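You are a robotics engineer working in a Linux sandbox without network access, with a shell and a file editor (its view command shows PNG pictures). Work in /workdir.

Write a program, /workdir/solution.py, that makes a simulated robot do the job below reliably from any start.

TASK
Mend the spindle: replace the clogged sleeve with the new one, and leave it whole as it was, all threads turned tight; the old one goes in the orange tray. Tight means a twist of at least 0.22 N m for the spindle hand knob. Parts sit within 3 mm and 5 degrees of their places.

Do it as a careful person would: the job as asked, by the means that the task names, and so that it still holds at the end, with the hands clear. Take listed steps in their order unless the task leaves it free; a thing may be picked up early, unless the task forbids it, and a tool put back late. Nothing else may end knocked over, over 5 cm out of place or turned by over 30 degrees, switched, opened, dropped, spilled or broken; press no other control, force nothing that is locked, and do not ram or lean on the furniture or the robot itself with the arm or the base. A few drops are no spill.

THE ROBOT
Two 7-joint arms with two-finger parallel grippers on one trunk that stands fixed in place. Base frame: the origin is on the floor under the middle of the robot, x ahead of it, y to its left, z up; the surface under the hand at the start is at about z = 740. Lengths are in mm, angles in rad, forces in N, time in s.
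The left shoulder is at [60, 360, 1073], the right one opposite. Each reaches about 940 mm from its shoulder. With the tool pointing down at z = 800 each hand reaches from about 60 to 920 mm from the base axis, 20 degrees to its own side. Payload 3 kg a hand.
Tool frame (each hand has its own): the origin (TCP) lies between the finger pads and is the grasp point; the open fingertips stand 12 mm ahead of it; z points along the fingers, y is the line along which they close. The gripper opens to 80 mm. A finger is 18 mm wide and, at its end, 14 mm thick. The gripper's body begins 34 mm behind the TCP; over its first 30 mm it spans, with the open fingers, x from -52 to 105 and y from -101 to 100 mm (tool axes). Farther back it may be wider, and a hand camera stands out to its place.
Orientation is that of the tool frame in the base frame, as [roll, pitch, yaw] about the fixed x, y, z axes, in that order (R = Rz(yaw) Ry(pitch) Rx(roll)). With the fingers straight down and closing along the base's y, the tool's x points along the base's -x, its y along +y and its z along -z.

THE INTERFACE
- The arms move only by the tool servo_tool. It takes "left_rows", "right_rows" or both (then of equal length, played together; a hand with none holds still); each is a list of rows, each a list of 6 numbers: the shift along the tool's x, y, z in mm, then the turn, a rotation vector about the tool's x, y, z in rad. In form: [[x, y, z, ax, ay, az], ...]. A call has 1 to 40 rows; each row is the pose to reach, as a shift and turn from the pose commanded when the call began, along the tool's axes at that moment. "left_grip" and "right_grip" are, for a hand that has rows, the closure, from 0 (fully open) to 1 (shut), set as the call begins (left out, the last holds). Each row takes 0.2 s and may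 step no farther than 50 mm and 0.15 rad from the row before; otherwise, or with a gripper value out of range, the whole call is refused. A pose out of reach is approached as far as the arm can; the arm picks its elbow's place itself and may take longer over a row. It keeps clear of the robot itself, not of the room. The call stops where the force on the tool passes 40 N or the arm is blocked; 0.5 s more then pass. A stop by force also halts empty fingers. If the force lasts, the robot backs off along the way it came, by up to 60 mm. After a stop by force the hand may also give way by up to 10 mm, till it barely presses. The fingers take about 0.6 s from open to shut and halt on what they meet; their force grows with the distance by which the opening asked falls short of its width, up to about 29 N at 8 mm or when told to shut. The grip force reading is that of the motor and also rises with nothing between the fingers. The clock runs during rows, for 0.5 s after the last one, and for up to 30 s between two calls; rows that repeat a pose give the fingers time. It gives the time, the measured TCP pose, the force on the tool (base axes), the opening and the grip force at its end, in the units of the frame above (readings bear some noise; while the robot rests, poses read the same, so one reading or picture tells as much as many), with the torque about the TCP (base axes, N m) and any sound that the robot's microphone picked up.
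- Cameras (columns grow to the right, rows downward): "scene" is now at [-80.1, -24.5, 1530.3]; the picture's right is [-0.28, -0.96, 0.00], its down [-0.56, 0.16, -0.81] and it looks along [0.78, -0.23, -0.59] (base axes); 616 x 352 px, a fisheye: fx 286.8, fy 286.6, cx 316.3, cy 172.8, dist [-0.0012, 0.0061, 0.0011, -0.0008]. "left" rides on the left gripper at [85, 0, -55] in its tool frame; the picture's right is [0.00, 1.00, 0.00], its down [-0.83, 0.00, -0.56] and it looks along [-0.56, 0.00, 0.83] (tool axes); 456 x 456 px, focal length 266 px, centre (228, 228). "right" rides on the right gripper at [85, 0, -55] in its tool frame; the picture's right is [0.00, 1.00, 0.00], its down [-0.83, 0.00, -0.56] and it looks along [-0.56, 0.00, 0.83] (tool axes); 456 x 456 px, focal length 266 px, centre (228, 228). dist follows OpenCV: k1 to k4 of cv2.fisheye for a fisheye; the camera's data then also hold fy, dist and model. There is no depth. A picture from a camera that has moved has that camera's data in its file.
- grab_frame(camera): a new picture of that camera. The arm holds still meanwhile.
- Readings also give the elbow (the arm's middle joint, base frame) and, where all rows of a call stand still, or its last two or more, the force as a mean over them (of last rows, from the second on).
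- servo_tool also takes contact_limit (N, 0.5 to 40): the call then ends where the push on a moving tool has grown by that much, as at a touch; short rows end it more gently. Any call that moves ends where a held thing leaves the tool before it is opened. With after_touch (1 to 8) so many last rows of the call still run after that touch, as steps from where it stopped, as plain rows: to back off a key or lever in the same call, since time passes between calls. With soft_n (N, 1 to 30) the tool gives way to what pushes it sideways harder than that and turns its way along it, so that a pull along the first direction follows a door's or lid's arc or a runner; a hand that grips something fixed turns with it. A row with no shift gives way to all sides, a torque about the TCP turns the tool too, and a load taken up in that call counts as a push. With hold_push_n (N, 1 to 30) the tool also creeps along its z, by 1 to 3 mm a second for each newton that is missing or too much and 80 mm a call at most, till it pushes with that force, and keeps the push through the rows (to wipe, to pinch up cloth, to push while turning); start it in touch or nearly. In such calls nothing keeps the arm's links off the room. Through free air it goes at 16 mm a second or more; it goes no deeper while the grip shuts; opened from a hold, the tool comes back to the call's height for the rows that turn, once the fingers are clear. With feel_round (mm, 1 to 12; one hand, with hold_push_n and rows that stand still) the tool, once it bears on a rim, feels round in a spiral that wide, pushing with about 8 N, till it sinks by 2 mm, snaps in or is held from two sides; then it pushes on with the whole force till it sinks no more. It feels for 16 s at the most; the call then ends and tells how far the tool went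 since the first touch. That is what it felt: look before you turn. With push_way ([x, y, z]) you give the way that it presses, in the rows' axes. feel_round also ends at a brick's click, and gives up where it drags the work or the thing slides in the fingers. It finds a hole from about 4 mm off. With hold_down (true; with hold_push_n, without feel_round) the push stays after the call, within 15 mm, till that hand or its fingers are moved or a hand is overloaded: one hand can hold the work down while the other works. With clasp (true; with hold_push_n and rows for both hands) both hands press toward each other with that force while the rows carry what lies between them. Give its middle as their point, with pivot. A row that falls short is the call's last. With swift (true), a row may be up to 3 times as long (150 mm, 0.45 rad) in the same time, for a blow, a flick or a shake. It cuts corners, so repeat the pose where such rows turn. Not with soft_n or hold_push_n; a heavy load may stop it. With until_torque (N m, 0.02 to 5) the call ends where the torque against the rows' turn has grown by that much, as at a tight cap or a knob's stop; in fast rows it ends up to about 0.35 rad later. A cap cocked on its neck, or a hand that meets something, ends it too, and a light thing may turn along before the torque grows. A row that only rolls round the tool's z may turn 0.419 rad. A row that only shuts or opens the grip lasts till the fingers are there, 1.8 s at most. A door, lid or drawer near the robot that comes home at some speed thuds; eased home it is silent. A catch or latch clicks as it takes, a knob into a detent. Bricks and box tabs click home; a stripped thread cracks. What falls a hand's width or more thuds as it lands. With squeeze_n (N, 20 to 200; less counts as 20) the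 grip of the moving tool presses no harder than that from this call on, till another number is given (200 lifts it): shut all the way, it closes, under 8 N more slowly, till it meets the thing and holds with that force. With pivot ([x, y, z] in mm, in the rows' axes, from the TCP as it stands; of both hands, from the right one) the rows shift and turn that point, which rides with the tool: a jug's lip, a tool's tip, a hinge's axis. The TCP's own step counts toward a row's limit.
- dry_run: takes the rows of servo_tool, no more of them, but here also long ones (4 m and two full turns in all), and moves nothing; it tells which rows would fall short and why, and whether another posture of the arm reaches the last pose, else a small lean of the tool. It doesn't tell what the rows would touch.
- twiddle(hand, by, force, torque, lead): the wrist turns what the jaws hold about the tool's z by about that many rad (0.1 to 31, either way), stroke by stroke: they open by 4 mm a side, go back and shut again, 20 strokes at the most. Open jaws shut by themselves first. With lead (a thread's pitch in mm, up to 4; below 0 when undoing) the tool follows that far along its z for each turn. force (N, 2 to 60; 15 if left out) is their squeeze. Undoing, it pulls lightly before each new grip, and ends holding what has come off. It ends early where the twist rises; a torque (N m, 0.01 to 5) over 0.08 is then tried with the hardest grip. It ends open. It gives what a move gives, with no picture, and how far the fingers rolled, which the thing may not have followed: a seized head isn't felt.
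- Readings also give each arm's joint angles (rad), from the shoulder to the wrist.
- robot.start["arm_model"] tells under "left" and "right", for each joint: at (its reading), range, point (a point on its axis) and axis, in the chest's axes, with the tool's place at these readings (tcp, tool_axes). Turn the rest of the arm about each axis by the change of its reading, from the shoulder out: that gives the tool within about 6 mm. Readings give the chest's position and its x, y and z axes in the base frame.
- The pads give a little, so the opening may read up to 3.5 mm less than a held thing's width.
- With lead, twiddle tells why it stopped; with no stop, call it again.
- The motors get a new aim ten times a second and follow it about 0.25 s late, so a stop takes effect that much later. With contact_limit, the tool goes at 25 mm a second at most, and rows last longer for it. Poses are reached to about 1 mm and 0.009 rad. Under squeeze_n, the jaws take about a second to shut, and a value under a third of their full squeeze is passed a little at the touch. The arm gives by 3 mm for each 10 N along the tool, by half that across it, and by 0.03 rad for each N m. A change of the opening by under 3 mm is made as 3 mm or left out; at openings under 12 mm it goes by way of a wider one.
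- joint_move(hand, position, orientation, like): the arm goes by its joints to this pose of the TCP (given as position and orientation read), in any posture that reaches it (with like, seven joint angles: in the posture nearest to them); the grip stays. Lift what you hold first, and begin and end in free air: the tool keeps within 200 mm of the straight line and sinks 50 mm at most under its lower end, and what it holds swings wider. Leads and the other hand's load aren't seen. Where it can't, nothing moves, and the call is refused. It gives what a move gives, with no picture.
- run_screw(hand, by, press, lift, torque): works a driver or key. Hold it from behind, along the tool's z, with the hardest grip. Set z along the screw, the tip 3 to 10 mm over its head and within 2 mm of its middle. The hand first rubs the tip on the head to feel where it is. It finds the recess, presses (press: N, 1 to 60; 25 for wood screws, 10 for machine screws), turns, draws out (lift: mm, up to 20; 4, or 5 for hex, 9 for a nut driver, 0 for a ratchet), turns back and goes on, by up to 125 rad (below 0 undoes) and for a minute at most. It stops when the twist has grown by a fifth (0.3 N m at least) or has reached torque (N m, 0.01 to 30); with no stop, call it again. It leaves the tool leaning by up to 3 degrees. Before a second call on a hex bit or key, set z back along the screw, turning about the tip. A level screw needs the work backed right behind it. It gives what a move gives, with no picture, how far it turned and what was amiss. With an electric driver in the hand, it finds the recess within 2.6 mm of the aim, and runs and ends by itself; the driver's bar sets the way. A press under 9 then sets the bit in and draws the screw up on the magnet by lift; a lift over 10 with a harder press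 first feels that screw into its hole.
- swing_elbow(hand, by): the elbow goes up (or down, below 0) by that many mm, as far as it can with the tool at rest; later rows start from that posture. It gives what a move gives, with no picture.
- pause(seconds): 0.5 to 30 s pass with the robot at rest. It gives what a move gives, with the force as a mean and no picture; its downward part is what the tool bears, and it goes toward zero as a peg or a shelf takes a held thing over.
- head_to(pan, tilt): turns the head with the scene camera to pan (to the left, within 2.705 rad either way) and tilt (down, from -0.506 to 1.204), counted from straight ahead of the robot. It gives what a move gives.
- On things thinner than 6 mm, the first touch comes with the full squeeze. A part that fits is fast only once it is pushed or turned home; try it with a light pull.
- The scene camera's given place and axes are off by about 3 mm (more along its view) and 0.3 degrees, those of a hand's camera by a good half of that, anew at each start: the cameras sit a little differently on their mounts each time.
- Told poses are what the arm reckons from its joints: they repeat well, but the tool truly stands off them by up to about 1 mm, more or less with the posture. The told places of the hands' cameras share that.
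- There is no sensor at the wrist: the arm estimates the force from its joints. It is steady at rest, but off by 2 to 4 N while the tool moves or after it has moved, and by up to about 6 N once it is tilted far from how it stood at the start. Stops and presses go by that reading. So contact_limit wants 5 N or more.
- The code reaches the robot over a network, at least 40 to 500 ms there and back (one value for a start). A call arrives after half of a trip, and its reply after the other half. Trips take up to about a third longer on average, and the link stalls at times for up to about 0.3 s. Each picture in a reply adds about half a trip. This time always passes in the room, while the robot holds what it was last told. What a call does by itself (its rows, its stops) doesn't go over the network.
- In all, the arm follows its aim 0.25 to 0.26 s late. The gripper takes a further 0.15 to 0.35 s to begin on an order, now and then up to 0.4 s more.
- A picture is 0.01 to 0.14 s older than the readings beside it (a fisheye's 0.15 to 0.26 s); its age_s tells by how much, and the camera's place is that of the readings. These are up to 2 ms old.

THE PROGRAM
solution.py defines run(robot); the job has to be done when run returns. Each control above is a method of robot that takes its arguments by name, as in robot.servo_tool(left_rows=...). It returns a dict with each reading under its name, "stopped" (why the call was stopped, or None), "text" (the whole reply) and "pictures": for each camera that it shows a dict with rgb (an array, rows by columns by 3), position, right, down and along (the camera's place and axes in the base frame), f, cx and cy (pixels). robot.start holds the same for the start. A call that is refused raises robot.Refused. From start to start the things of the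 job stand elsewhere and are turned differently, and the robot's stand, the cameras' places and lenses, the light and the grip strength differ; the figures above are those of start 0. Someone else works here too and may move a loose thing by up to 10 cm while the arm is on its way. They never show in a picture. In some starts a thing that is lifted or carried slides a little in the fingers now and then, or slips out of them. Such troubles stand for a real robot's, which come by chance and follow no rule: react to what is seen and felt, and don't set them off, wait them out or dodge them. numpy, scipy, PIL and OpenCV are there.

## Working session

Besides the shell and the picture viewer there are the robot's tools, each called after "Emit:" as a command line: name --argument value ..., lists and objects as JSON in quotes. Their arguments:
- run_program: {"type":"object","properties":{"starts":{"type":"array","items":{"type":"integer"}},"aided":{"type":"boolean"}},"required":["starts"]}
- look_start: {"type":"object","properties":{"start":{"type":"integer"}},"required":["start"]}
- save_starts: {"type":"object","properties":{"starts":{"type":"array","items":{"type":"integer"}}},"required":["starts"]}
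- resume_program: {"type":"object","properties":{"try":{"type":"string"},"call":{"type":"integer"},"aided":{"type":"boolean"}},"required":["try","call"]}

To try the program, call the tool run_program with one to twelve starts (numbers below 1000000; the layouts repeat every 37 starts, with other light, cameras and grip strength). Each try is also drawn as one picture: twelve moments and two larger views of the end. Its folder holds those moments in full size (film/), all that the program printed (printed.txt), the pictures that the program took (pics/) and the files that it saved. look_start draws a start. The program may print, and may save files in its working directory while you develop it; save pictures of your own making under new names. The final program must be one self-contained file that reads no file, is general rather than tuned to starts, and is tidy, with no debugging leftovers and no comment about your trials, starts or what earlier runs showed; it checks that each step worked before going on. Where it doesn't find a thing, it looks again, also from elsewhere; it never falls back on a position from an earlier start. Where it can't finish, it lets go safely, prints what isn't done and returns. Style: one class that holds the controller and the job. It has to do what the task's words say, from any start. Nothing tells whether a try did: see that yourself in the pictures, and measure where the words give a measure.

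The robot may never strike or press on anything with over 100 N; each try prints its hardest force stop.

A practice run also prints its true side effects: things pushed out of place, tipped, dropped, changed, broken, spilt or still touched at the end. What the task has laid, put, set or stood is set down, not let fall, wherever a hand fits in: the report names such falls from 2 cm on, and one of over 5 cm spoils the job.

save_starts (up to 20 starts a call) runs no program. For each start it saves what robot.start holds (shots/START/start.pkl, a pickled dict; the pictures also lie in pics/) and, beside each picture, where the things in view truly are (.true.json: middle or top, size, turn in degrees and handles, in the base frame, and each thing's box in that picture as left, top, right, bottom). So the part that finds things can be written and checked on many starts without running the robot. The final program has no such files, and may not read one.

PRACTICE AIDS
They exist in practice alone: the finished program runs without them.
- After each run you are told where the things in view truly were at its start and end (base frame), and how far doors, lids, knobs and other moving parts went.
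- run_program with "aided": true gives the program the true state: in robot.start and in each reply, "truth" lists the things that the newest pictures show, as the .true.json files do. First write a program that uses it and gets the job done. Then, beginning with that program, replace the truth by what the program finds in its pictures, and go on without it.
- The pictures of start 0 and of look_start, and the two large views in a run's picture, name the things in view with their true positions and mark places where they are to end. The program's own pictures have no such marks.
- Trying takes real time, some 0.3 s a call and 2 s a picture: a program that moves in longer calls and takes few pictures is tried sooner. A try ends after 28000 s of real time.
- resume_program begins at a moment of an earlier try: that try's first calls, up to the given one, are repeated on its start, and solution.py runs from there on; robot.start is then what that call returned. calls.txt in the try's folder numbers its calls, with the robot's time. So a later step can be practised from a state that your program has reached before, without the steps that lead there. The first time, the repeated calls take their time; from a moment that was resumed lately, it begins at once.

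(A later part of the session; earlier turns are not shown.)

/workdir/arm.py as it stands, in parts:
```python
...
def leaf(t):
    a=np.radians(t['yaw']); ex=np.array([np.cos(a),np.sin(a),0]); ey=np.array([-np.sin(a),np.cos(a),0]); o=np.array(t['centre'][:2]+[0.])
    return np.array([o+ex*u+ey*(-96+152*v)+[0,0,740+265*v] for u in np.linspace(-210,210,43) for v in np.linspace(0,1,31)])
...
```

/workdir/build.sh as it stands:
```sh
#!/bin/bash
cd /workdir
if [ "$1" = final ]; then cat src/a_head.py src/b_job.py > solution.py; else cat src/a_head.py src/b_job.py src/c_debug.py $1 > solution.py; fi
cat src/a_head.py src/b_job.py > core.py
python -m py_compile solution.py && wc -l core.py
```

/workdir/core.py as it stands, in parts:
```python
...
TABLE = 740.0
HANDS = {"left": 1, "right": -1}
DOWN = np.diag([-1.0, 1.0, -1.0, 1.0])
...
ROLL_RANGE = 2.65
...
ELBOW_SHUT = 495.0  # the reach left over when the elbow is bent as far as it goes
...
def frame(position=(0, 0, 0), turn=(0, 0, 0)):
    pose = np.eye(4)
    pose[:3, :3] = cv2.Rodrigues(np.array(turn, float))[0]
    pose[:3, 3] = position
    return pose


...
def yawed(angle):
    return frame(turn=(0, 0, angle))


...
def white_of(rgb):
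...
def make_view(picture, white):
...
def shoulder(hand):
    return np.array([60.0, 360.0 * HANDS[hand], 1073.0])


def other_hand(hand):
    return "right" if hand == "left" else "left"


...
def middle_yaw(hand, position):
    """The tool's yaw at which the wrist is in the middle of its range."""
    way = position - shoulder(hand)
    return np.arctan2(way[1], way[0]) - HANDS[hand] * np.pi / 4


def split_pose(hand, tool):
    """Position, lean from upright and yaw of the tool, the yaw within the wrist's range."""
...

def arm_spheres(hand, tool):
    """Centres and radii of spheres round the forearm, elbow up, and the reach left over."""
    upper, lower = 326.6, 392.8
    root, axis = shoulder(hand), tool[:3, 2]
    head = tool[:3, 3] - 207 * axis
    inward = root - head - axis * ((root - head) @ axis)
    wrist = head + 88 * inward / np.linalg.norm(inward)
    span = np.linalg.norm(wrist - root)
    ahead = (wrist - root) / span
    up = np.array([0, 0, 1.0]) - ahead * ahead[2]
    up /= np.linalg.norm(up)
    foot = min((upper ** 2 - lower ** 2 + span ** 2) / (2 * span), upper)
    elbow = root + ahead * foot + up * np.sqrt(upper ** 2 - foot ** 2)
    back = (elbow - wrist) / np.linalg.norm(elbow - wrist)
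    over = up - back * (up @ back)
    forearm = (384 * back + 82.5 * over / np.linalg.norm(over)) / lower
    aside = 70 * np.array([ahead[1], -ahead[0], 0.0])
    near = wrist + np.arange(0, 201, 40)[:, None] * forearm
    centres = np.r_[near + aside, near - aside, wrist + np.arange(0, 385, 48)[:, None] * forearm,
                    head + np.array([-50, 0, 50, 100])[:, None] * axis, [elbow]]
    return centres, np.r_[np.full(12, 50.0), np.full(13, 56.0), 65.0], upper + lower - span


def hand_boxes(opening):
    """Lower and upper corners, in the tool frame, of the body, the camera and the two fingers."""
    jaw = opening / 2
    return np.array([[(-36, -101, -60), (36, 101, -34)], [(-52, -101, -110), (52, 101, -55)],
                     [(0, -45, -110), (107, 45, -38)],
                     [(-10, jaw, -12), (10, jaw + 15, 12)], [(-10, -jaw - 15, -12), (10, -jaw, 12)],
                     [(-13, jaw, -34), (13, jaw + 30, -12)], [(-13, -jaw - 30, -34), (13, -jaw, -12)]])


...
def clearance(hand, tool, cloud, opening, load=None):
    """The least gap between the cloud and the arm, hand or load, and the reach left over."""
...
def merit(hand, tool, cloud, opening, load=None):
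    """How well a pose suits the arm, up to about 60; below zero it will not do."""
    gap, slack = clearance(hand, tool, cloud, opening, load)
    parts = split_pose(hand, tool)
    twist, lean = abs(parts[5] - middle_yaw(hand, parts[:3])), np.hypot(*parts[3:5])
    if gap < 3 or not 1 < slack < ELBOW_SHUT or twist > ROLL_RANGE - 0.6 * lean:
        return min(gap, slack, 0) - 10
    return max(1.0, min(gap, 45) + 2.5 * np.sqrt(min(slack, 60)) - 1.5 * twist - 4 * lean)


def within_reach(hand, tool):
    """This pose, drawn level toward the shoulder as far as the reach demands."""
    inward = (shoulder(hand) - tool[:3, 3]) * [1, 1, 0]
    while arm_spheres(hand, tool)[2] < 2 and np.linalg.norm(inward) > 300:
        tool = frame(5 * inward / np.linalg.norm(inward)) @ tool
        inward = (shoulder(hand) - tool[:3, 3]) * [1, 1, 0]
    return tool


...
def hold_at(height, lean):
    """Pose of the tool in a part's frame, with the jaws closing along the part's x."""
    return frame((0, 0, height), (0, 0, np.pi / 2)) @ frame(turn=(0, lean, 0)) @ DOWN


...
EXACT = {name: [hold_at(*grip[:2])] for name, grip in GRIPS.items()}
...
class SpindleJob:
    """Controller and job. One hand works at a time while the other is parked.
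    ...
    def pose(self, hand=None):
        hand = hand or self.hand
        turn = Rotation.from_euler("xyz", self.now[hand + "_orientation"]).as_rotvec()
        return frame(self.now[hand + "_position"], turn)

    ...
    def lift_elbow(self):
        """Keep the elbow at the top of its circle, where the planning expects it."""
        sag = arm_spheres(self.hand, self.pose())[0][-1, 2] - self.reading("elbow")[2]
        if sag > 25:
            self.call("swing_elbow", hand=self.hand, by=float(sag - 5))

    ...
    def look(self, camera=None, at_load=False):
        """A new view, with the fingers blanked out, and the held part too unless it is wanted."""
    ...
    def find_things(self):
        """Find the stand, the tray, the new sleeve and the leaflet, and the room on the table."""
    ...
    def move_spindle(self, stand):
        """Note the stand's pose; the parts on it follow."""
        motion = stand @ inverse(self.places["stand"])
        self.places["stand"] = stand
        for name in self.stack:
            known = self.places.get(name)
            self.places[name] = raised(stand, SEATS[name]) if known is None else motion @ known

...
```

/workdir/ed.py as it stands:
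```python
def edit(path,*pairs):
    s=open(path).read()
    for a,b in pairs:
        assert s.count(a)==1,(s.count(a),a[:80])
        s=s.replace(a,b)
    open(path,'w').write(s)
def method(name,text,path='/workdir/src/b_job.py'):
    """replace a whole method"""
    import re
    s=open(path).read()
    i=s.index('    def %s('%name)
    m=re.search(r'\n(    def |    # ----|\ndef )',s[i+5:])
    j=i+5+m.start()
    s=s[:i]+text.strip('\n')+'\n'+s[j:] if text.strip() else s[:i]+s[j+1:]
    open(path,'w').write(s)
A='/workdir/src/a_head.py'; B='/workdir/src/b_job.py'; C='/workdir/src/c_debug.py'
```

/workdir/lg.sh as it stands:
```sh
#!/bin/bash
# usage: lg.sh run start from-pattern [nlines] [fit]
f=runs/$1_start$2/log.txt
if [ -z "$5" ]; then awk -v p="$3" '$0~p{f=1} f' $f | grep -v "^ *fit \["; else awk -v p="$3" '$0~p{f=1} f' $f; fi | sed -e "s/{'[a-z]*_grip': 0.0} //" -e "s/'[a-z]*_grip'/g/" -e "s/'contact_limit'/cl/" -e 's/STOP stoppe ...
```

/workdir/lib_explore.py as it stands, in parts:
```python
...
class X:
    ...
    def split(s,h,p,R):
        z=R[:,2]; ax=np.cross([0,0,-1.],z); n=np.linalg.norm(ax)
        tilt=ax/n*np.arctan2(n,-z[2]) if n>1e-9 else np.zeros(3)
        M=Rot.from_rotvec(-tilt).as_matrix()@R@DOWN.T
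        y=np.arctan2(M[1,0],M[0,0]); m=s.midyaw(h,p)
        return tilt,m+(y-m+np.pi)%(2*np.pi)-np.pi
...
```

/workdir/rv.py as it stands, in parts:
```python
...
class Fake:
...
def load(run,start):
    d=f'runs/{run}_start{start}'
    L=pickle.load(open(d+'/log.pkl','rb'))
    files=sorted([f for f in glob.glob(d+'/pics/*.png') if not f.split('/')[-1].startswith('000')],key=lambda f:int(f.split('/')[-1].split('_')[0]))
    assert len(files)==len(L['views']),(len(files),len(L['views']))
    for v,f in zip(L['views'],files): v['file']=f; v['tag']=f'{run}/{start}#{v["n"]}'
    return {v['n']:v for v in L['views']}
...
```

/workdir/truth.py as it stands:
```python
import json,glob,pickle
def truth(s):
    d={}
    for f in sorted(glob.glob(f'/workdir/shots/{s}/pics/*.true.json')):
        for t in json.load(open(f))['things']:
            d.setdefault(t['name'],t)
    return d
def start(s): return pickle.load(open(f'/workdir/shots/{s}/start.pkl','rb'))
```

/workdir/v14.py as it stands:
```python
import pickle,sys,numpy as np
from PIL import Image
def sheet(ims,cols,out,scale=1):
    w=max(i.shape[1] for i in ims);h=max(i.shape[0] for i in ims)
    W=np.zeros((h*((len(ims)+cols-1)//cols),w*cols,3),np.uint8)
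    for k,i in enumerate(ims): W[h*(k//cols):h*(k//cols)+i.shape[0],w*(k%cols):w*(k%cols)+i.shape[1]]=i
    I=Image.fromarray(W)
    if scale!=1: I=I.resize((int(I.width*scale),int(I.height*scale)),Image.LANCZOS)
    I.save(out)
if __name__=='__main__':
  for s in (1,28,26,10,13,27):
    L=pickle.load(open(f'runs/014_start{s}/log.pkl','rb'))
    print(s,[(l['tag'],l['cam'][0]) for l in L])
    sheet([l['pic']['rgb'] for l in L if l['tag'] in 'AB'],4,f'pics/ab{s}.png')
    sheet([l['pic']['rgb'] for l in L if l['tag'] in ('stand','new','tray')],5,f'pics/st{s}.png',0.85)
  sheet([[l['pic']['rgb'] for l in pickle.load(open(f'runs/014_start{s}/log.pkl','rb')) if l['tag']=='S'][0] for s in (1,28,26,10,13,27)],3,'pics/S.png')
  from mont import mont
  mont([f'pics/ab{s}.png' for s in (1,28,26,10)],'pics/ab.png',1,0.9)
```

View /workdir/runs/029_start146/film.png

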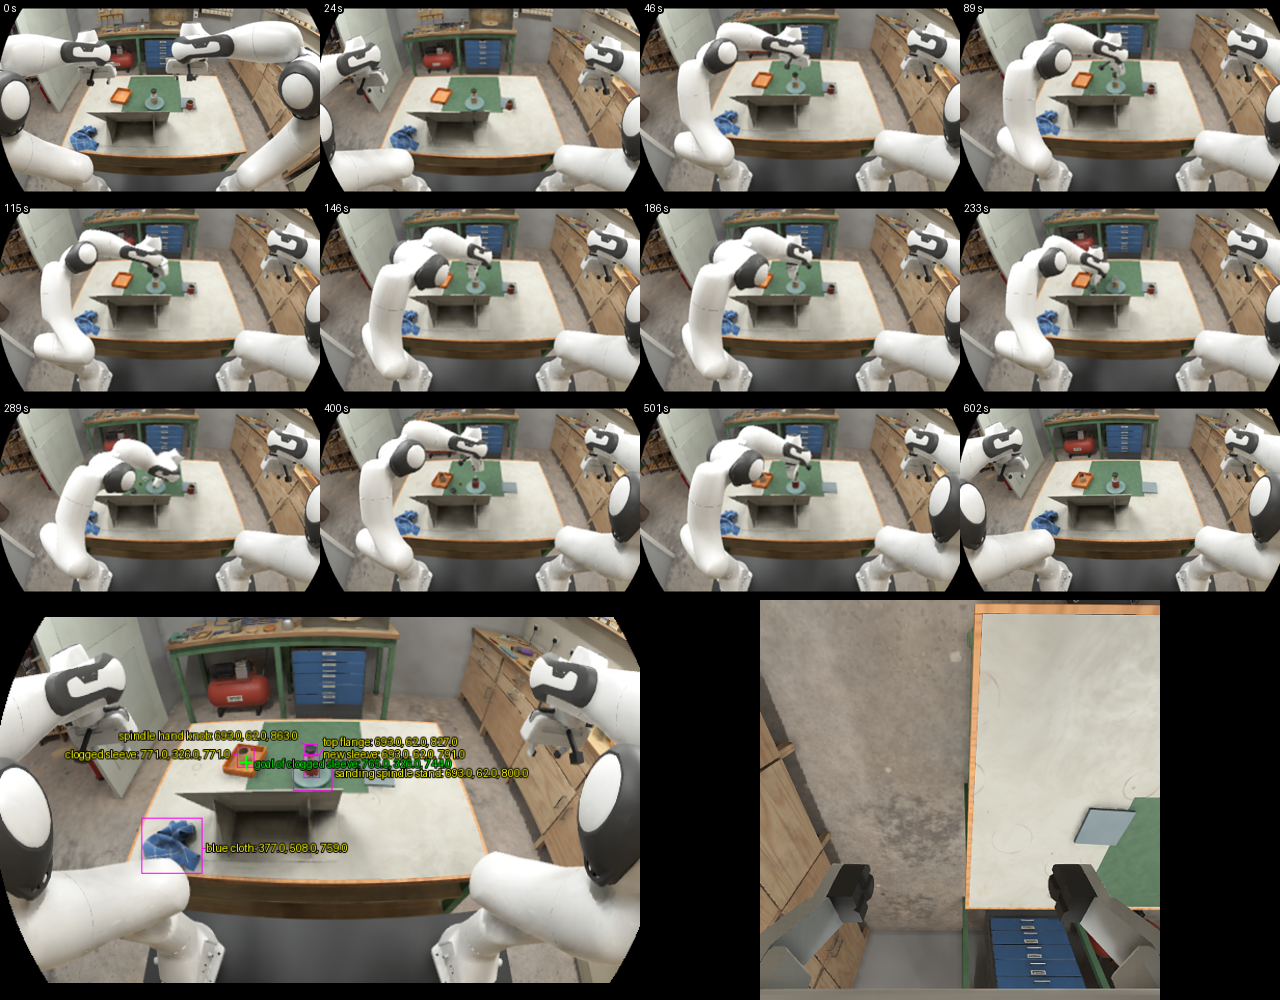

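```bash
cd /workdir && cat > t30.py <<'E'
from rv import *
def views_for(d):
    fs=sorted([f for f in glob.glob(d+'/pics/*.png') if not f.split('/')[-1].startswith('000')],key=lambda f:int(f.split('/')[-1].split('_')[0]))[:5]
    vs=[]; whites={}
    for f in fs:
        j=json.load(open(f[:-3]+'json')); pic=dict(j); pic['rgb']=np.array(Image.open(f).convert('RGB'))
        cam=f.split('_')[-1][:-4]
        whites.setdefault(cam,white_of(pic['rgb']))
        v=make_view(pic,whites[cam]); tool=v['pose']@inverse(CAM)
        st={}
        for h in HANDS:
            st[h+'_position']=tool[:3,3]; st[h+'_orientation']=Rotation.from_matrix(tool[:3,:3]).as_euler('xyz'); st[h+'_grip_width']=80
        J=SpindleJob(Fake(st,pic)); J.hand=cam if cam in HANDS else 'left'; J.whites=whites
        vs.append(J.look(cam))
    J.survey=lambda st:vs
    J.find_things()
    return J
CAM=np.eye(4); CAM[:3,3]=[85,0,-55]; CAM[:3,:3]=Rotation.from_matrix(np.array([[0,1,0],[-.83,0,-.56],[-.56,0,.83]]).T).as_matrix()
if __name__=='__main__':
    J=views_for('runs/029_start139')
    for n,p in J.places.items(): print(n,p[:3,3],np.degrees(np.arctan2(p[1,0],p[0,0])).round())
    n='old sleeve'; pose=J.places[n]
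    for hand in HANDS:
        cloud=J.cloud([n,'stand',*J.stack],hand)
        print(hand)
        for a in np.arange(36)*np.pi/18:
            t=pose@yawed(a)@EXACT[n][0]; g,s=clearance(hand,t,cloud,74); sp=split_pose(hand,t)
            print(' %3.0f gap %5.1f slack %5.1f tw %5.2f m %5.1f'%(np.degrees(a),g,s,sp[5]-middle_yaw(hand,sp[:3]),merit(hand,t,cloud,74)),t[:3,2])
E
python t30.py
```

```text
leaflet [540. 170. 740.] 93.0
stand [790.  30. 740.] 0.0
tray [770. 410. 740.] 75.0
new sleeve [ 685. -140.  740.] 0.0
old sleeve [790.  30. 764.] 0.0
flange [790.  30. 819.] 0.0
collar [790.  30. 834.] 0.0
knob [790.  30. 849.] 0.0
left
   0 gap  46.2 slack  39.1 tw  2.78 m -10.0 [-0.   -0.55 -0.84]
  10 gap  38.3 slack  54.5 tw  2.96 m -10.0 [ 0.1  -0.54 -0.84]
  20 gap  29.5 slack  67.5 tw  3.13 m -10.0 [ 0.19 -0.51 -0.84]
  30 gap  16.6 slack  77.7 tw -2.98 m -10.0 [ 0.27 -0.47 -0.84]
  40 gap   5.2 slack  85.1 tw -2.80 m -10.0 [ 0.35 -0.42 -0.84]
  50 gap  -4.1 slack  89.8 tw -2.63 m -14.1 [ 0.42 -0.35 -0.84]
  60 gap -11.0 slack  92.2 tw -2.46 m -21.0 [ 0.47 -0.27 -0.84]
  70 gap -14.1 slack  92.3 tw -2.28 m -24.1 [ 0.51 -0.19 -0.84]
  80 gap -15.5 slack  90.3 tw -2.11 m -25.5 [ 0.54 -0.1  -0.84]
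  90 gap -13.8 slack  85.9 tw -1.93 m -23.8 [ 0.55 -0.   -0.84]
 100 gap -12.1 slack  78.9 tw -1.76 m -22.1 [ 0.54  0.1  -0.84]
 110 gap  -9.1 slack  69.0 tw -1.58 m -19.1 [ 0.51  0.19 -0.84]
 120 gap  -5.1 slack  56.4 tw -1.41 m -15.1 [ 0.47  0.27 -0.84]
 130 gap  -2.2 slack  41.3 tw -1.23 m -12.2 [ 0.42  0.35 -0.84]
 140 gap  -1.0 slack  24.1 tw -1.06 m -11.0 [ 0.35  0.42 -0.84]
 150 gap  -2.7 slack   5.5 tw -0.88 m -12.7 [ 0.27  0.47 -0.84]
 160 gap  -9.9 slack -13.9 tw -0.71 m -23.9 [ 0.19  0.51 -0.84]
 170 gap   2.6 slack -33.4 tw -0.54 m -43.4 [ 0.1   0.54 -0.84]
 180 gap  10.8 slack -52.4 tw -0.36 m -62.4 [ 0.    0.55 -0.84]
 190 gap  22.2 slack -70.1 tw -0.19 m -80.1 [-0.1   0.54 -0.84]
 200 gap  36.1 slack -86.0 tw -0.01 m -96.0 [-0.19  0.51 -0.84]
 210 gap  44.4 slack -99.5 tw  0.16 m -109.5 [-0.27  0.47 -0.84]
 220 gap  51.5 slack -110.2 tw  0.34 m -120.2 [-0.35  0.42 -0.84]
 230 gap  55.5 slack -117.6 tw  0.51 m -127.6 [-0.42  0.35 -0.84]
 240 gap  59.4 slack -121.5 tw  0.69 m -131.5 [-0.47  0.27 -0.84]
 250 gap  57.2 slack -121.7 tw  0.86 m -131.7 [-0.51  0.19 -0.84]
 260 gap  53.7 slack -118.3 tw  1.04 m -128.3 [-0.54  0.1  -0.84]
 270 gap  50.2 slack -111.4 tw  1.21 m -121.4 [-0.55  0.   -0.84]
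 280 gap  46.9 slack -101.1 tw  1.38 m -111.1 [-0.54 -0.1  -0.84]
 290 gap  44.2 slack -88.0 tw  1.56 m -98.0 [-0.51 -0.19 -0.84]
 300 gap  41.4 slack -72.4 tw  1.73 m -82.4 [-0.47 -0.27 -0.84]
 310 gap  39.2 slack -54.9 tw  1.91 m -64.9 [-0.42 -0.35 -0.84]
 320 gap  30.7 slack -36.0 tw  2.08 m -46.0 [-0.35 -0.42 -0.84]
 330 gap  22.0 slack -16.6 tw  2.26 m -26.6 [-0.27 -0.47 -0.84]
 340 gap  33.8 slack   2.9 tw  2.43 m -10.0 [-0.19 -0.51 -0.84]
 350 gap  46.9 slack  21.7 tw  2.61 m -10.0 [-0.1  -0.54 -0.84]
right
   0 gap  14.5 slack -85.5 tw  0.29 m -95.5 [-0.   -0.55 -0.84]
  10 gap   4.9 slack -66.9 tw  0.47 m -76.9 [ 0.1  -0.54 -0.84]
  20 gap  -5.4 slack -47.5 tw  0.64 m -57.5 [ 0.19 -0.51 -0.84]
  30 gap -16.1 slack -27.9 tw  0.82 m -37.9 [ 0.27 -0.47 -0.84]
  40 gap -22.3 slack  -8.9 tw  0.99 m -32.3 [ 0.35 -0.42 -0.84]
  50 gap -18.2 slack   8.9 tw  1.17 m -28.2 [ 0.42 -0.35 -0.84]
  60 gap -16.6 slack  24.8 tw  1.34 m -26.6 [ 0.47 -0.27 -0.84]
  70 gap -17.7 slack  38.4 tw  1.52 m -27.7 [ 0.51 -0.19 -0.84]
  80 gap -19.5 slack  49.4 tw  1.69 m -29.5 [ 0.54 -0.1  -0.84]
  90 gap -23.1 slack  57.5 tw  1.87 m -33.1 [ 0.55 -0.   -0.84]
 100 gap -25.1 slack  62.9 tw  2.04 m -35.1 [ 0.54  0.1  -0.84]
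 110 gap -25.3 slack  65.8 tw  2.21 m -35.3 [ 0.51  0.19 -0.84]
 120 gap -23.0 slack  66.5 tw  2.39 m -33.0 [ 0.47  0.27 -0.84]
 130 gap -18.1 slack  65.0 tw  2.56 m -28.1 [ 0.42  0.35 -0.84]
 140 gap  -9.4 slack  61.1 tw  2.74 m -19.4 [ 0.35  0.42 -0.84]
 150 gap   2.2 slack  54.7 tw  2.91 m -10.0 [ 0.27  0.47 -0.84]
 160 gap  15.5 slack  45.6 tw  3.09 m -10.0 [ 0.19  0.51 -0.84]
 170 gap  27.1 slack  33.6 tw -3.02 m -10.0 [ 0.1   0.54 -0.84]
 180 gap  34.1 slack  19.1 tw -2.85 m -10.0 [ 0.    0.55 -0.84]
 190 gap  32.6 slack   2.3 tw -2.67 m -10.0 [-0.1   0.54 -0.84]
 200 gap  33.2 slack -16.0 tw -2.50 m -26.0 [-0.19  0.51 -0.84]
 210 gap  44.3 slack -35.3 tw -2.32 m -45.3 [-0.27  0.47 -0.84]
 220 gap  56.1 slack -54.9 tw -2.15 m -64.9 [-0.35  0.42 -0.84]
 230 gap  67.8 slack -74.1 tw -1.97 m -84.1 [-0.42  0.35 -0.84]
 240 gap  78.6 slack -92.2 tw -1.80 m -102.2 [-0.47  0.27 -0.84]
 250 gap  88.2 slack -108.7 tw -1.63 m -118.7 [-0.51  0.19 -0.84]
 260 gap  96.0 slack -122.9 tw -1.45 m -132.9 [-0.54  0.1  -0.84]
 270 gap  92.3 slack -134.3 tw -1.28 m -144.3 [-0.55  0.   -0.84]
 280 gap  86.3 slack -142.6 tw -1.10 m -152.6 [-0.54 -0.1  -0.84]
 290 gap  79.3 slack -147.4 tw -0.93 m -157.4 [-0.51 -0.19 -0.84]
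 300 gap  72.0 slack -148.5 tw -0.75 m -158.5 [-0.47 -0.27 -0.84]
 310 gap  64.8 slack -146.0 tw -0.58 m -156.0 [-0.42 -0.35 -0.84]
 320 gap  55.8 slack -139.8 tw -0.40 m -149.8 [-0.35 -0.42 -0.84]
 330 gap  46.4 slack -130.3 tw -0.23 m -140.3 [-0.27 -0.47 -0.84]
 340 gap  37.8 slack -117.8 tw -0.05 m -127.8 [-0.19 -0.51 -0.84]
 350 gap  27.6 slack -102.7 tw  0.12 m -112.7 [-0.1  -0.54 -0.84]
```

```bash
cd /workdir && cat arm.py; cat t14.py | head -40; cat > t31.py <<'E'
from rv import *
rows=[]
def true_twist(hand,tool):
    c,_,slack=arm_spheres(hand,tool)
    fore=c[20]-c[12]
    l=fore@tool[:3,:3]
    return np.arctan2(l[1],l[0])
for f in glob.glob('runs/02[3568]_start*/log.pkl'):
    L=pickle.load(open(f,'rb'))
    for n,h,q,p,o,e in L['calls'][::3]:
        T=frame(p,Rotation.from_euler('xyz',o).as_rotvec()); sp=split_pose(h,T)
        rows.append((HANDS[h],q[6]+0.7854,sp[5]-middle_yaw(h,sp[:3]),true_twist(h,T),np.hypot(*sp[3:5]),arm_spheres(h,T)[2],np.linalg.norm(arm_spheres(h,T)[0][-1]-e),p[2]))
R=np.array(rows); pickle.dump(R,open('tw.pkl','wb'))
wrap=lambda a:(a+np.pi)%(2*np.pi)-np.pi
for s in(1,-1):
  for lo,hi in((0,.05),(.05,.7),(.7,1.4)):
    r=R[(R[:,0]==s)&(R[:,4]>=lo)&(R[:,4]<hi)&(R[:,7]<950)]
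    print(s,lo,len(r),'q+tw',np.percentile(wrap(r[:,1]+r[:,2]),[0,1,10,50,90,99,100]),'q-exact',np.percentile(wrap(r[:,1]-r[:,3]),[0,1,10,50,90,99,100]),'maxq',np.abs(r[:,1]).max())
E
python t31.py
```

```text
import numpy as np
from scipy.spatial.transform import Rotation as Rot
from truth import *
DOWN=np.array([[-1.,0,0],[0,1,0],[0,0,-1]])
def Rz(a): return Rot.from_rotvec([0,0,a]).as_matrix()
def chain(h,p,R):
    S=np.array([60,360 if h=='left' else -360,1073.])
    z=R[:,2]; j7=p-z*207
    # wrist centre 88 mm off the tool axis toward the shoulder
    u=S-j7; u-=z*(u@z); u/=np.linalg.norm(u); W=j7+88*u
    d=np.linalg.norm(W-S); a=np.hypot(316,82.5); b=np.hypot(384,82.5)
    if d>a+b: return None,a+b-d
    e=(W-S)/d; n=np.array([0,0,1.])-e*e[2]; n/=np.linalg.norm(n)
    x=(a*a-b*b+d*d)/(2*d); E=S+e*x+n*np.sqrt(a*a-x*x)
    f=(E-W)/b; g=n-f*(n@f); g/=np.linalg.norm(g)
    ax=f*384/b+g*82.5/b
    side=np.cross(e,n)
    pts=[]
    for t in np.linspace(0,1,12):
        pts.append((W+ax*(170+214*t),60))
        for sg in(-1,1): pts.append((W+ax*200*t+sg*side*75,50))
    pts.append((W,55)); pts.append((E,65))
    for t in np.linspace(-60,120,6): pts.append((j7+z*t,50))
    return pts,a+b-d
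def leaf(t):
    a=np.radians(t['yaw']); ex=np.array([np.cos(a),np.sin(a),0]); ey=np.array([-np.sin(a),np.cos(a),0]); o=np.array(t['centre'][:2]+[0.])
    return np.array([o+ex*u+ey*(-96+152*v)+[0,0,740+265*v] for u in np.linspace(-210,210,43) for v in np.linspace(0,1,31)])
def clear(h,p,R,L,hand=True):
    pts,slack=chain(h,np.array(p,float),R)
    if pts is None: return None,None,slack
    arm=min(np.linalg.norm(L-q,axis=1).min()-r for q,r in pts)
    loc=(L-p)@R
    rad=np.hypot(loc[:,0],loc[:,1]); dz=np.maximum(0,np.maximum(loc[:,2]+34,-120-loc[:,2]))
    hd=np.where(rad>110,np.hypot(rad-110,dz),np.where(dz>0,dz,rad-110)).min()
    return arm,hd,slack
if __name__=='__main__':
  for s in range(37):
    d=truth(s)
    L=leaf(d['spindle leaflet']) if 'spindle leaflet' in d else np.array([[5000.,0,0]])
    out='%2d'%s
    for n,z in(('sanding spindle stand',805),('sanding spindle stand',920),('new sleeve',790),('orange tray',790)):
        if n not in d: continue
        out+=' | '+n[:3]
        for h in('left','right'):
            a,hd,sl=clear(h,d[n]['centre'][:2]+[z],DOWN,L)
            out+=' %s'%h[0].upper()+('(   ----   %4.0f)'%sl if a is None else '(%4.0f %4.0f  %4.0f)'%(min(a,999),min(hd,999),sl))
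    print(out)
import sys,glob,pickle,numpy as np
from core import *
np.set_printoptions(precision=0,suppress=True,linewidth=200)
def joints(m): return [{k:m[k][i] for k in ('at','range','point','axis')} for i in range(7)]
def fk(model,q):
    T=np.eye(4); pts=[]
    for j,a in zip(joints(model),q):
        p=np.array(j['point'],float); pts.append(apply(T,p))
        T=T@frame(p)@frame(turn=np.array(j['axis'])*(a-j['at']))@frame(-p)
    return np.array(pts)+[0,0,1073]
for d in sorted(sum([glob.glob(f'runs/{r}_start*') for r in sys.argv[1:]],[])):
    L=pickle.load(open(d+'/log.pkl','rb')); lf=None
    for v in L['views']:
        if 'spindle leaflet' in v['truth']: lf=v['truth']['spindle leaflet']
    P=L['views'][-1]['places'].get('leaflet'); cl=apply(P,on_leaflet(np.linspace(-212,212,60)[:,None],np.linspace(0,308,40))) if P is not None else None
    sw={h:[] for h in HANDS}; best=(1e9,); lim={h:9 for h in HANDS}
    for n,h,q,p,o,e in L['calls']:
        m=L['model'][h]; J=fk(m,q); tool=frame(p,Rotation.from_euler('xyz',o).as_rotvec())
        c,r,_=arm_spheres(h,tool); sw[h].append((np.linalg.norm(c[-1]-e),n))
        lim[h]=min(lim[h],*[min(a-j['range'][0],j['range'][1]-a) for a,j in zip(q,joints(m))])
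        if cl is not None:
            w=J[5]; seg=np.linspace(w,np.array(e),20); g=cdist(seg,cl).min()
            gm=np.min(cdist(c,cl).min(1)-r)
            if g<best[0]: best=(g,n,h,gm,sw[h][-1][0])
    print(d[5:],' '.join('%s elbow err max %.0f@%d med %.0f lim %.2f'%(h[0],*max(sw[h]),np.median([x[0] for x in sw[h]]),lim[h]) for h in HANDS),'| axis-leaflet %.0f #%d %s modelgap %.0f elbowerr %.0f'%best if len(best)>1 else '', 'truth' if lf else '')
1 0 1970 q+tw [-3.13 -2.91 -1.39  0.14  1.68  2.99  3.14] q-exact [-2.98  0.41  0.61  0.83  1.08  1.25  1.31] maxq 2.7964
1 0.05 472 q+tw [-3.14 -3.06 -2.36 -0.81  1.54  2.99  3.04] q-exact [-2.73 -1.31  0.54  0.75  0.96  1.44  2.84] maxq 2.6754
1 0.7 39 q+tw [-2.97 -2.96 -2.68 -1.13 -0.32 -0.26 -0.26] q-exact [-0.74 -0.74  0.04  0.57  0.8   0.96  0.96] maxq 1.4364
-1 0 1528 q+tw [-0.3  -0.23 -0.07  0.13  0.34  0.51  0.58] q-exact [-3.13 -2.94 -2.14 -0.5   1.31  2.88  3.14] maxq 2.7504
-1 0.05 314 q+tw [-0.76 -0.69 -0.18  0.37  0.67  1.14  2.93] q-exact [-3.11 -2.98 -2.27 -0.29  2.19  3.05  3.1 ] maxq 2.4484
-1 0.7 43 q+tw [-0.73 -0.73 -0.6   0.96  2.07  2.25  2.26] q-exact [-1.7  -1.59 -0.68  0.21  2.18  2.33  2.34] maxq 1.7194
```

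```bash
cd /workdir && cat > t32.py <<'E'
import pickle,numpy as np
np.set_printoptions(precision=2,suppress=True,linewidth=200)
R=pickle.load(open('tw.pkl','rb'))
R[:,1]-=0.7854*(1+R[:,0])
wrap=lambda a:(a+np.pi)%(2*np.pi)-np.pi
for s in(1,-1):
  for lo,hi in((0,.05),(.05,.7),(.7,1.4)):
   for sl in((0,60),(60,400)):
    r=R[(R[:,0]==s)&(R[:,4]>=lo)&(R[:,4]<hi)&(R[:,7]<950)&(R[:,5]>sl[0])&(R[:,5]<sl[1])]
    if len(r)<3: continue
    P=[0,2,10,50,90,98,100]
    print(s,lo,sl,len(r),'q+tw',np.percentile(wrap(r[:,1]+r[:,2]),P),'q-exact',np.percentile(wrap(r[:,1]+r[:,3]+s*np.pi/4),P),np.percentile(wrap(r[:,1]-r[:,3]+s*np.pi/4),[10,90]),'maxq %.2f'%np.abs(r[:,1]).max())
E
python t32.py; ./lg.sh 019 28 "> scrap old" 30; grep -c . runs/019_start28/log.txt; cat runs/019_start28/printed.txt
```

```text
1 0 (0, 60) 374 q+tw [-3.02 -2.95 -2.75 -1.03  1.19  2.9   3.12] q-exact [-3.02 -2.95 -2.75 -1.03  1.19  2.9   3.13] [-0.14  0.19] maxq 4.15
1 0 (60, 400) 1580 q+tw [-3.14 -2.93 -2.75 -1.25  1.42  2.78  3.14] q-exact [-3.14 -2.93 -2.75 -1.25  1.41  2.78  3.14] [-0.18  0.3 ] maxq 4.22
1 0.05 (0, 60) 100 q+tw [-3.07 -2.85 -2.74  1.64  3.02  3.07  3.11] q-exact [-3.02 -3.   -2.76 -0.61  2.24  2.7   2.75] [-0.05  0.11] maxq 3.43
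1 0.05 (60, 400) 372 q+tw [-3.13 -3.02 -2.8  -1.38  2.66  3.09  3.13] q-exact [-3.14 -3.01 -2.78 -1.53  1.9   3.03  3.13] [-0.26  0.19] maxq 2.98
1 0.7 (60, 400) 38 q+tw [-3.13 -3.12 -2.91 -2.44  1.82  2.16  2.28] q-exact [-1.66 -1.59 -1.25 -0.64 -0.11  1.16  1.24] [-0.82  0.01] maxq 2.38
-1 0 (0, 60) 273 q+tw [-0.23 -0.15 -0.03  0.06  0.22  0.28  0.29] q-exact [-0.23 -0.15 -0.03  0.07  0.22  0.28  0.29] [-2.72  1.99] maxq 2.61
-1 0 (60, 400) 1225 q+tw [-0.3  -0.22 -0.08  0.15  0.36  0.5   0.57] q-exact [-0.3  -0.22 -0.08  0.15  0.36  0.5   0.56] [-2.75  0.76] maxq 2.75
-1 0.05 (0, 60) 42 q+tw [-0.32 -0.3  -0.26  0.38  0.58  0.69  0.72] q-exact [-0.21 -0.21 -0.18 -0.06  0.21  0.24  0.28] [-3.08  2.53] maxq 2.23
-1 0.05 (60, 400) 269 q+tw [-0.76 -0.58 -0.05  0.37  0.67  0.98  1.15] q-exact [-1.05 -0.46 -0.12  0.02  0.16  0.78  1.4 ] [-2.3  1.9] maxq 2.45
-1 0.7 (60, 400) 41 q+tw [-0.73 -0.73 -0.68  0.97  2.08  2.24  2.26] q-exact [-0.52 -0.44 -0.37 -0.16  0.04  0.32  0.32] [-1.47  1.1 ] maxq 1.72
> scrap old sleeve 
> take left old sleeve True 
> travel T[791.5  30.2 885. ][ 0.4   0.37 -0.84] 80 
#177 t270 l 3r [699.8, 220.0, 910.9] tw -2.14 F [2.6, 0.3, -1.6] Tz 0.13 w 79.9 0.2  
#178 t273 l 9r [790.7, 29.1, 909.6] tw -1.19 F [1.4, 2.6, 0.6] Tz 0.0 w 79.9 0.1  
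#179 t274 l 1r [790.9, 29.5, 884.9] tw -1.19 F [2.1, 1.9, 0.6] Tz 0.15 w 79.9 0.0  
#180 look left  stand e[0.5 0.2 0. ] tilt0 yaw103.0; new sleeve e[0.  1.1 1.4] tilt22 yaw-169.0;
< sight_spindle 0.15
< sight_seated 0.23
#181 t275 l 4r {g: 0.08125000000000004} [791.2, 29.9, 847.8] tw -1.19 F [1.7, 1.9, 0.5] Tz 0.2 w 74.1 0.0  
#182 t277 l 6r {cl: 9} [791.0, 29.7, 822.2] tw -1.19 F [2.8, 0.6, -0.4] Tz 0.22 w 74.1 0.0  
#183 t278 l 1r  [791.1, 29.9, 822.4] tw -1.19 F [2.7, 0.5, -0.5] Tz 0.24 w 74.1 0.0  
> close_on old sleeve True 
#184 t280 l 1r {'squeeze_n': 20, g: 0.42500000000000004} [791.1, 29.9, 822.4] tw -1.19 F [2.8, 0.5, -0.5] Tz 0.24 w 49.8 19.9  
#185 look left  stand e[0.4 0.3 0. ] tilt0 yaw103.0; old sleeve e[0.4 0.2 0.7] tilt0 yaw103.0; new sleeve e[0.  1.1 1.4] tilt22 yaw-169.0;
< sight_load (0.67,T[-31.3  -0.1  49. ][ 0.55 -0.   -0.84])
#186 t285 l 22r  [791.0, 30.6, 929.5] tw -1.19 F [1.8, 0.4, -0.7] Tz 0.09 w 49.0 16.2  
> put_in_tray 
#187 look left  stand e[0.4 0.3 0. ] tilt0 yaw103.0; old sleeve e[ 0.3  0.2 -0.2] tilt0 yaw103.0; new sleeve e[0.  1.1 1.4] tilt22 yaw-169.0;
< sight_load (0.77,T[-31.6   0.   49.3][ 0.55 -0.   -0.84])
< check_load False
> travel T[760.4 409.5 932.2][-0.19  0.51 -0.84] 
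#188 t286 l 2r  [791.2, 30.1, 957.5] tw -1.19 F [2.0, 0.5, -1.8] Tz 0.27 w 49.0 16.7  
#189 t290 l 16r  [760.7, 409.0, 957.9] tw -0.51 F [1.8, 0.4, -0.5] Tz 0.18 w 49.0 16.4  
#190 t290 l 1r  [760.9, 409.2, 934.0] tw -0.51 F [0.5, -1.1, 0.7] Tz -0.14 w 49.0 16.8  
#191 look left  stand e[0.4 0.3 0. ] tilt0 yaw103.0; old sleeve e[-0.5 -0.1  0.3] tilt0 yaw170.0; new sleeve e[0.  1.1 1.4] tilt22 yaw-169.0;
> likely_places tray (view) 
< likely_places (T[765. 415. 740.][0. 0. 1.])
> travel T[765.1 414.4 847.2][ 0.09  0.54 -0.84] 
#192 t292 l 6r  [765.1, 414.1, 932.6] tw -1.04 F [1.2, -0.9, -1.0] Tz 0.01 w 49.0 16.7  
1165
cpu 20
```

```bash
cd /workdir && cat truth.py | head -20; cat > t33.py <<'E'
from core import *
from truth import truth
np.set_printoptions(precision=2,suppress=True,linewidth=200)
def exact_twist(hand,tool):
    c,_,slack=arm_spheres(hand,tool); l=(c[20]-c[12])@tool[:3,:3]
    return (np.arctan2(l[1],l[0])+HANDS[hand]*np.pi/4+np.pi)%(2*np.pi)-np.pi
def job(stand,leaf,tray=None):
    J=SpindleJob.__new__(SpindleJob); J.held=None; J.hand='left'; J.stack=["old sleeve","flange","collar","knob"]
    J.places={'stand':frame((*stand,TABLE))}; J.move_spindle(J.places['stand'])
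    if leaf is not None: J.places['leaflet']=frame((*leaf[:2],TABLE),(0,0,np.radians(leaf[2])))
    if tray is not None: J.places['tray']=frame((*tray[:2],TABLE),(0,0,np.radians(tray[2])))
    return J
if __name__=='__main__':
  import pickle
  try: extra=pickle.load(open('leafs.pkl','rb'))
  except Exception: extra={}
  for s in range(37):
    d=truth(s); st=d['sanding spindle stand']['centre'][:2]; lf=d.get('spindle leaflet'); lf=lf and (*lf['centre'][:2],lf['yaw'])
    J=job(st,lf); out='%2d %s %s'%(s,st,lf)
    for hand in HANDS:
        cloud=J.cloud(['stand',*J.stack],hand); p=J.places['old sleeve']
        out+=' | %s'%hand[0]
        out+=' up %3.0f'%min(merit(hand,frame((*st,TABLE+h),(0,0,middle_yaw(hand,p[:3,3])))@DOWN,cloud,80) for h in(95,150))
        for lean in(0.58,-0.58):
            out+=' %3.0f'%max(merit(hand,p@yawed(a)@hold_at(58,lean),cloud,74) for a in np.arange(18)*np.pi/9)
    print(out)
  J=job((791,30),(538,172,94)); cloud=J.cloud(['stand',*J.stack],'left')
  for a in(330,340,350,0,10,20,30,140): 
    t=J.places['old sleeve']@yawed(np.radians(a))@EXACT['old sleeve'][0]; print(a,exact_twist('left',t),clearance('left',t,cloud,74))
E
python t33.py
```

```text
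import json,glob,pickle
def truth(s):
    d={}
    for f in sorted(glob.glob(f'/workdir/shots/{s}/pics/*.true.json')):
        for t in json.load(open(f))['things']:
            d.setdefault(t['name'],t)
    return d
def start(s): return pickle.load(open(f'/workdir/shots/{s}/start.pkl','rb'))
 0 [764.0, 162.0] (429.0, 5.0, 78.0) | l up  64  61  62 | r up -80  19  21
 1 [801.0, -53.0] (540.0, 26.0, 91.0) | l up -52 -10  22 | r up  50  21  57
 2 [592.0, -48.0] None | l up  64  61  62 | r up  64  62  62
 3 [755.0, -24.0] None | l up  54  60  62 | r up  60  60  62
 4 [469.0, 86.0] (825.0, -139.0, -95.0) | l up  64  62  62 | r up  64  62  62
 5 [747.0, -111.0] (452.0, -44.0, 97.0) | l up -36  40  59 | r up  64  61  62
 6 [738.0, 3.0] (464.0, -189.0, 86.0) | l up  61  45  62 | r up  60  40  62
 7 [752.0, 110.0] (479.0, 218.0, 87.0) | l up  64  61  62 | r up -40  26  59
 8 [703.0, 72.0] (436.0, 147.0, 102.0) | l up  64  61  62 | r up  59  47  62
 9 [701.0, -59.0] (432.0, -87.0, 83.0) | l up  61  49  62 | r up  64  61  62
10 [465.0, -10.0] (865.0, 26.0, -78.0) | l up  64  62  62 | r up  64  62  62
11 [744.0, -112.0] (439.0, 29.0, 96.0) | l up -34  42  60 | r up  64  61  62
12 [708.0, -95.0] (451.0, 40.0, 85.0) | l up  55  31  62 | r up  64  61  62
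13 [646.0, -19.0] (439.0, -47.0, 94.0) | l up  64  59  62 | r up  64  61  62
14 [718.0, 170.0] (410.0, 55.0, 96.0) | l up  64  61  62 | r up -48  43  58
15 [651.0, 109.0] None | l up  64  62  62 | r up  63  60  62
16 [536.0, 63.0] (832.0, -106.0, -95.0) | l up  64  62  62 | r up  64  62  62
17 [743.0, 78.0] (441.0, -33.0, 82.0) | l up  64  60  62 | r up -26  43  62
18 [576.0, -27.0] None | l up  64  62  62 | r up  64  62  62
19 [777.0, 47.0] (478.0, 176.0, 95.0) | l up  57  51  62 | r up -28  25  59
20 [546.0, -16.0] None | l up  64  62  62 | r up  64  62  62
21 [769.0, 69.0] (414.0, 31.0, 82.0) | l up  61  60  62 | r up -32  59  61
22 [658.0, 108.0] (896.0, -114.0, -95.0) | l up  64  62  62 | r up  62  60  62
23 [731.0, 44.0] (467.0, 16.0, 98.0) | l up  64  58  62 | r up  57  38  62
24 [643.0, 12.0] None | l up  64  61  62 | r up  64  61  62
25 [699.0, 199.0] (451.0, 212.0, 86.0) | l up  64  62  62 | r up -52 -10  42
26 [812.0, 119.0] (515.0, 105.0, 95.0) | l up  55  54  62 | r up -95 -32 -32
27 [605.0, -36.0] (886.0, 94.0, -91.0) | l up  64  61  62 | r up  64  62  62
28 [791.0, 30.0] (538.0, 172.0, 94.0) | l up  50 -10  58 | r up -32 -10  41
29 [609.0, 81.0] None | l up  64  62  62 | r up  64  61  62
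30 [617.0, -69.0] None | l up  64  61  62 | r up  64  62  62
31 [757.0, 71.0] (507.0, -2.0, 85.0) | l up  63  49  61 | r up -23 -10  56
32 [755.0, 66.0] (432.0, 56.0, 79.0) | l up  63  60  62 | r up -18  59  62
33 [768.0, -15.0] (446.0, -40.0, 82.0) | l up  51  59  62 | r up  56  60  62
34 [686.0, -41.0] (443.0, -207.0, 79.0) | l up  64  55  62 | r up  64  59  62
35 [693.0, 62.0] (432.0, 180.0, 92.0) | l up  64  61  62 | r up  62  51  62
36 [630.0, 76.0] (900.0, 15.0, -86.0) | l up  64  62  62 | r up  64  61  62
330 1.9925937284738096 (np.float64(23.09152731459824), np.float64(-17.50861234279148))
340 2.089748131316167 (np.float64(32.371710855970065), np.float64(1.9700950007890015))
350 2.1253557742752847 (np.float64(47.04794521121643), np.float64(20.740868214164266))
0 2.1961221543030742 (np.float64(47.33868574176904), np.float64(38.13673859822188))
10 2.277312451402997 (np.float64(38.95550347909551), np.float64(53.559488599941915))
20 2.3687820899794634 (np.float64(30.173577011114133), np.float64(66.53447630682376))
30 2.4770967005756095 (np.float64(17.60673960620784), np.float64(76.76788740989446))
140 -0.5636349285765161 (np.float64(-1.630097496690965), np.float64(23.287564554346545))
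```

```bash
cd /workdir && cp -r src src_v029 && python - <<'E'
from ed import *
s=open(A).read()
i=s.index('def arm_spheres(hand, tool):'); j=s.index('def hand_boxes(opening):')
s=s[:i]+'''def arm_posture(hand, tool):
    """The wrist's and the elbow's place with the elbow up, the forearm's direction and the reach left over."""
    upper, lower = 326.6, 392.8
    root, axis = shoulder(hand), tool[:3, 2]
    head = tool[:3, 3] - 207 * axis
    inward = root - head - axis * ((root - head) @ axis)
    wrist = head + 88 * inward / np.linalg.norm(inward)
    span = np.linalg.norm(wrist - root)
    ahead = (wrist - root) / span
    up = np.array([0, 0, 1.0]) - ahead * ahead[2]
    up /= np.linalg.norm(up)
    foot = min((upper ** 2 - lower ** 2 + span ** 2) / (2 * span), upper)
    elbow = root + ahead * foot + up * np.sqrt(upper ** 2 - foot ** 2)
    back = (elbow - wrist) / np.linalg.norm(elbow - wrist)
    over = up - back * (up @ back)
    return wrist, elbow, (384 * back + 82.5 * over / np.linalg.norm(over)) / lower, upper + lower - span


def arm_spheres(hand, tool):
    """Centres and radii of spheres round the forearm, and the reach left over."""
    wrist, elbow, forearm, slack = arm_posture(hand, tool)
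    ahead = (wrist - shoulder(hand)) / np.linalg.norm(wrist - shoulder(hand))
    aside = 70 * np.array([ahead[1], -ahead[0], 0.0])
    near = wrist + np.arange(0, 201, 40)[:, None] * forearm
    centres = np.r_[near + aside, near - aside, wrist + np.arange(0, 385, 48)[:, None] * forearm,
                    tool[:3, 3] - np.array([257, 207, 157, 107])[:, None] * tool[:3, 2], [elbow]]
    return centres, np.r_[np.full(12, 50.0), np.full(13, 56.0), 65.0], slack


def wrist_roll(hand, tool):
    """The last joint's angle, counted from the middle of its range."""
    forearm = arm_posture(hand, tool)[2] @ tool[:3, :3]
    return (np.arctan2(forearm[1], forearm[0]) + HANDS[hand] * np.pi / 4 + np.pi) % (2 * np.pi) - np.pi


'''+s[j:]
open(A,'w').write(s)
edit(A,("""    if gap < 3 or not 1 < slack < ELBOW_SHUT or twist > ROLL_RANGE - 0.6 * lean:
""","""    wound_up = abs(wrist_roll(hand, tool)) > ROLL_RANGE - 0.4 * lean or twist > 3.85 - 1.5 * lean
    if gap < 3 or not 1 < slack < ELBOW_SHUT or wound_up:
"""),
("while arm_spheres(hand, tool)[2] < 2","while arm_posture(hand, tool)[3] < 2"))
edit(B,("arm_spheres(self.hand, self.pose())[0][-1, 2]","arm_posture(self.hand, self.pose())[1][2]"))
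E
./build.sh && cat > t34.py <<'E'
from t33 import *
rng=np.random.default_rng(0); res=[]
while len(res)<500:
    st=np.array([rng.uniform(640,820),rng.uniform(-130,200)])
    if min(np.linalg.norm(st-shoulder(h)[:2]) for h in HANDS)>810: continue
    lf=(st[0]-rng.uniform(205,340),st[1]+rng.uniform(-200,170),rng.uniform(76,104))
    if not 400<lf[0]<550: continue
    J=job(st,lf); r={}
    for hand in HANDS:
        cloud=J.cloud(['stand',*J.stack],hand); p=J.places['old sleeve']
        up=min(merit(hand,frame((*st,TABLE+h),(0,0,middle_yaw(hand,p[:3,3])))@DOWN,cloud,80) for h in(95,150))
        r[hand]=[up+0.02*HANDS[hand]*st[1]]+[max(merit(hand,p@yawed(a)@hold_at(58,lean),cloud,74) for a in np.arange(c)*2*np.pi/c) for lean,c in((0.58,18),(0.58,36),(-0.58,18))]
    h=max(r,key=lambda h:r[h][0]); res.append(r[h]+r[other_hand(h)]+[*st,*lf])
R=np.array(res)
for k,n in enumerate(['up','lean18','lean36','neg']): print(n,(R[:,k]<0).mean(),(R[:,k]<15).mean(),np.percentile(R[:,k],[1,5,20]))
print(R[(R[:,1]<0)|(R[:,0]<0)].round())
E
python t33.py | sed -n '1,2p;27,30p;32p'; python t34.py
```

```text
1713 core.py
 0 [764.0, 162.0] (429.0, 5.0, 78.0) | l up  64  61  62 | r up -80  19  21
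 1 [801.0, -53.0] (540.0, 26.0, 91.0) | l up -52 -10  22 | r up  50  53  57
26 [812.0, 119.0] (515.0, 105.0, 95.0) | l up  55  54  62 | r up -95 -32 -32
27 [605.0, -36.0] (886.0, 94.0, -91.0) | l up  64  61  62 | r up  64  62  62
28 [791.0, 30.0] (538.0, 172.0, 94.0) | l up  50  54  58 | r up -32  38  41
29 [609.0, 81.0] None | l up  64  62  62 | r up  64  61  62
31 [757.0, 71.0] (507.0, -2.0, 85.0) | l up  63  58  61 | r up -23  52  56
up 0.02 0.02 [-10.63  53.44  60.8 ]
lean18 0.0 0.0 [51.77 53.79 58.  ]
lean36 0.0 0.0 [52.84 56.14 58.17]
neg 0.0 0.0 [54.91 60.35 61.57]
[[  -9.   52.   52.   56.  -66.  -10.  -10.   43.  810.  -64.  536. -255.   81.]
 [  -9.   52.   55.   59.  -71.  -14.  -14.  -14.  813.   69.  538.  177.   94.]
 [ -28.   59.   59.   62.  -33.   49.   49.   59.  795.   24.  477.   18.  103.]
 [ -12.   53.   53.   62.  -30.   59.   59.   62.  784.    1.  463.  -30.   80.]
 [ -11.   53.   56.   62.  -27.   50.   50.   57.  792.   18.  511.  102.   89.]
 [ -11.   51.   51.   55.  -66.  -10.  -10.   12.  812.  -61.  548. -199.   85.]
 [ -10.   52.   55.   62.  -49.  -10.  -10.   17.  803.   43.  545.  -25.  102.]
 [ -13.   53.   54.   56.  -30.   49.   49.   61.  794.  -19.  541. -215.   95.]
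 [ -10.   53.   53.   56.  -43.   37.   37.   41.  799.  -36.  527. -200.   80.]
 [ -11.   48.   50.   51.  -79.  -10.  -10.   13.  818.  -76.  518.   22.  103.]]
```

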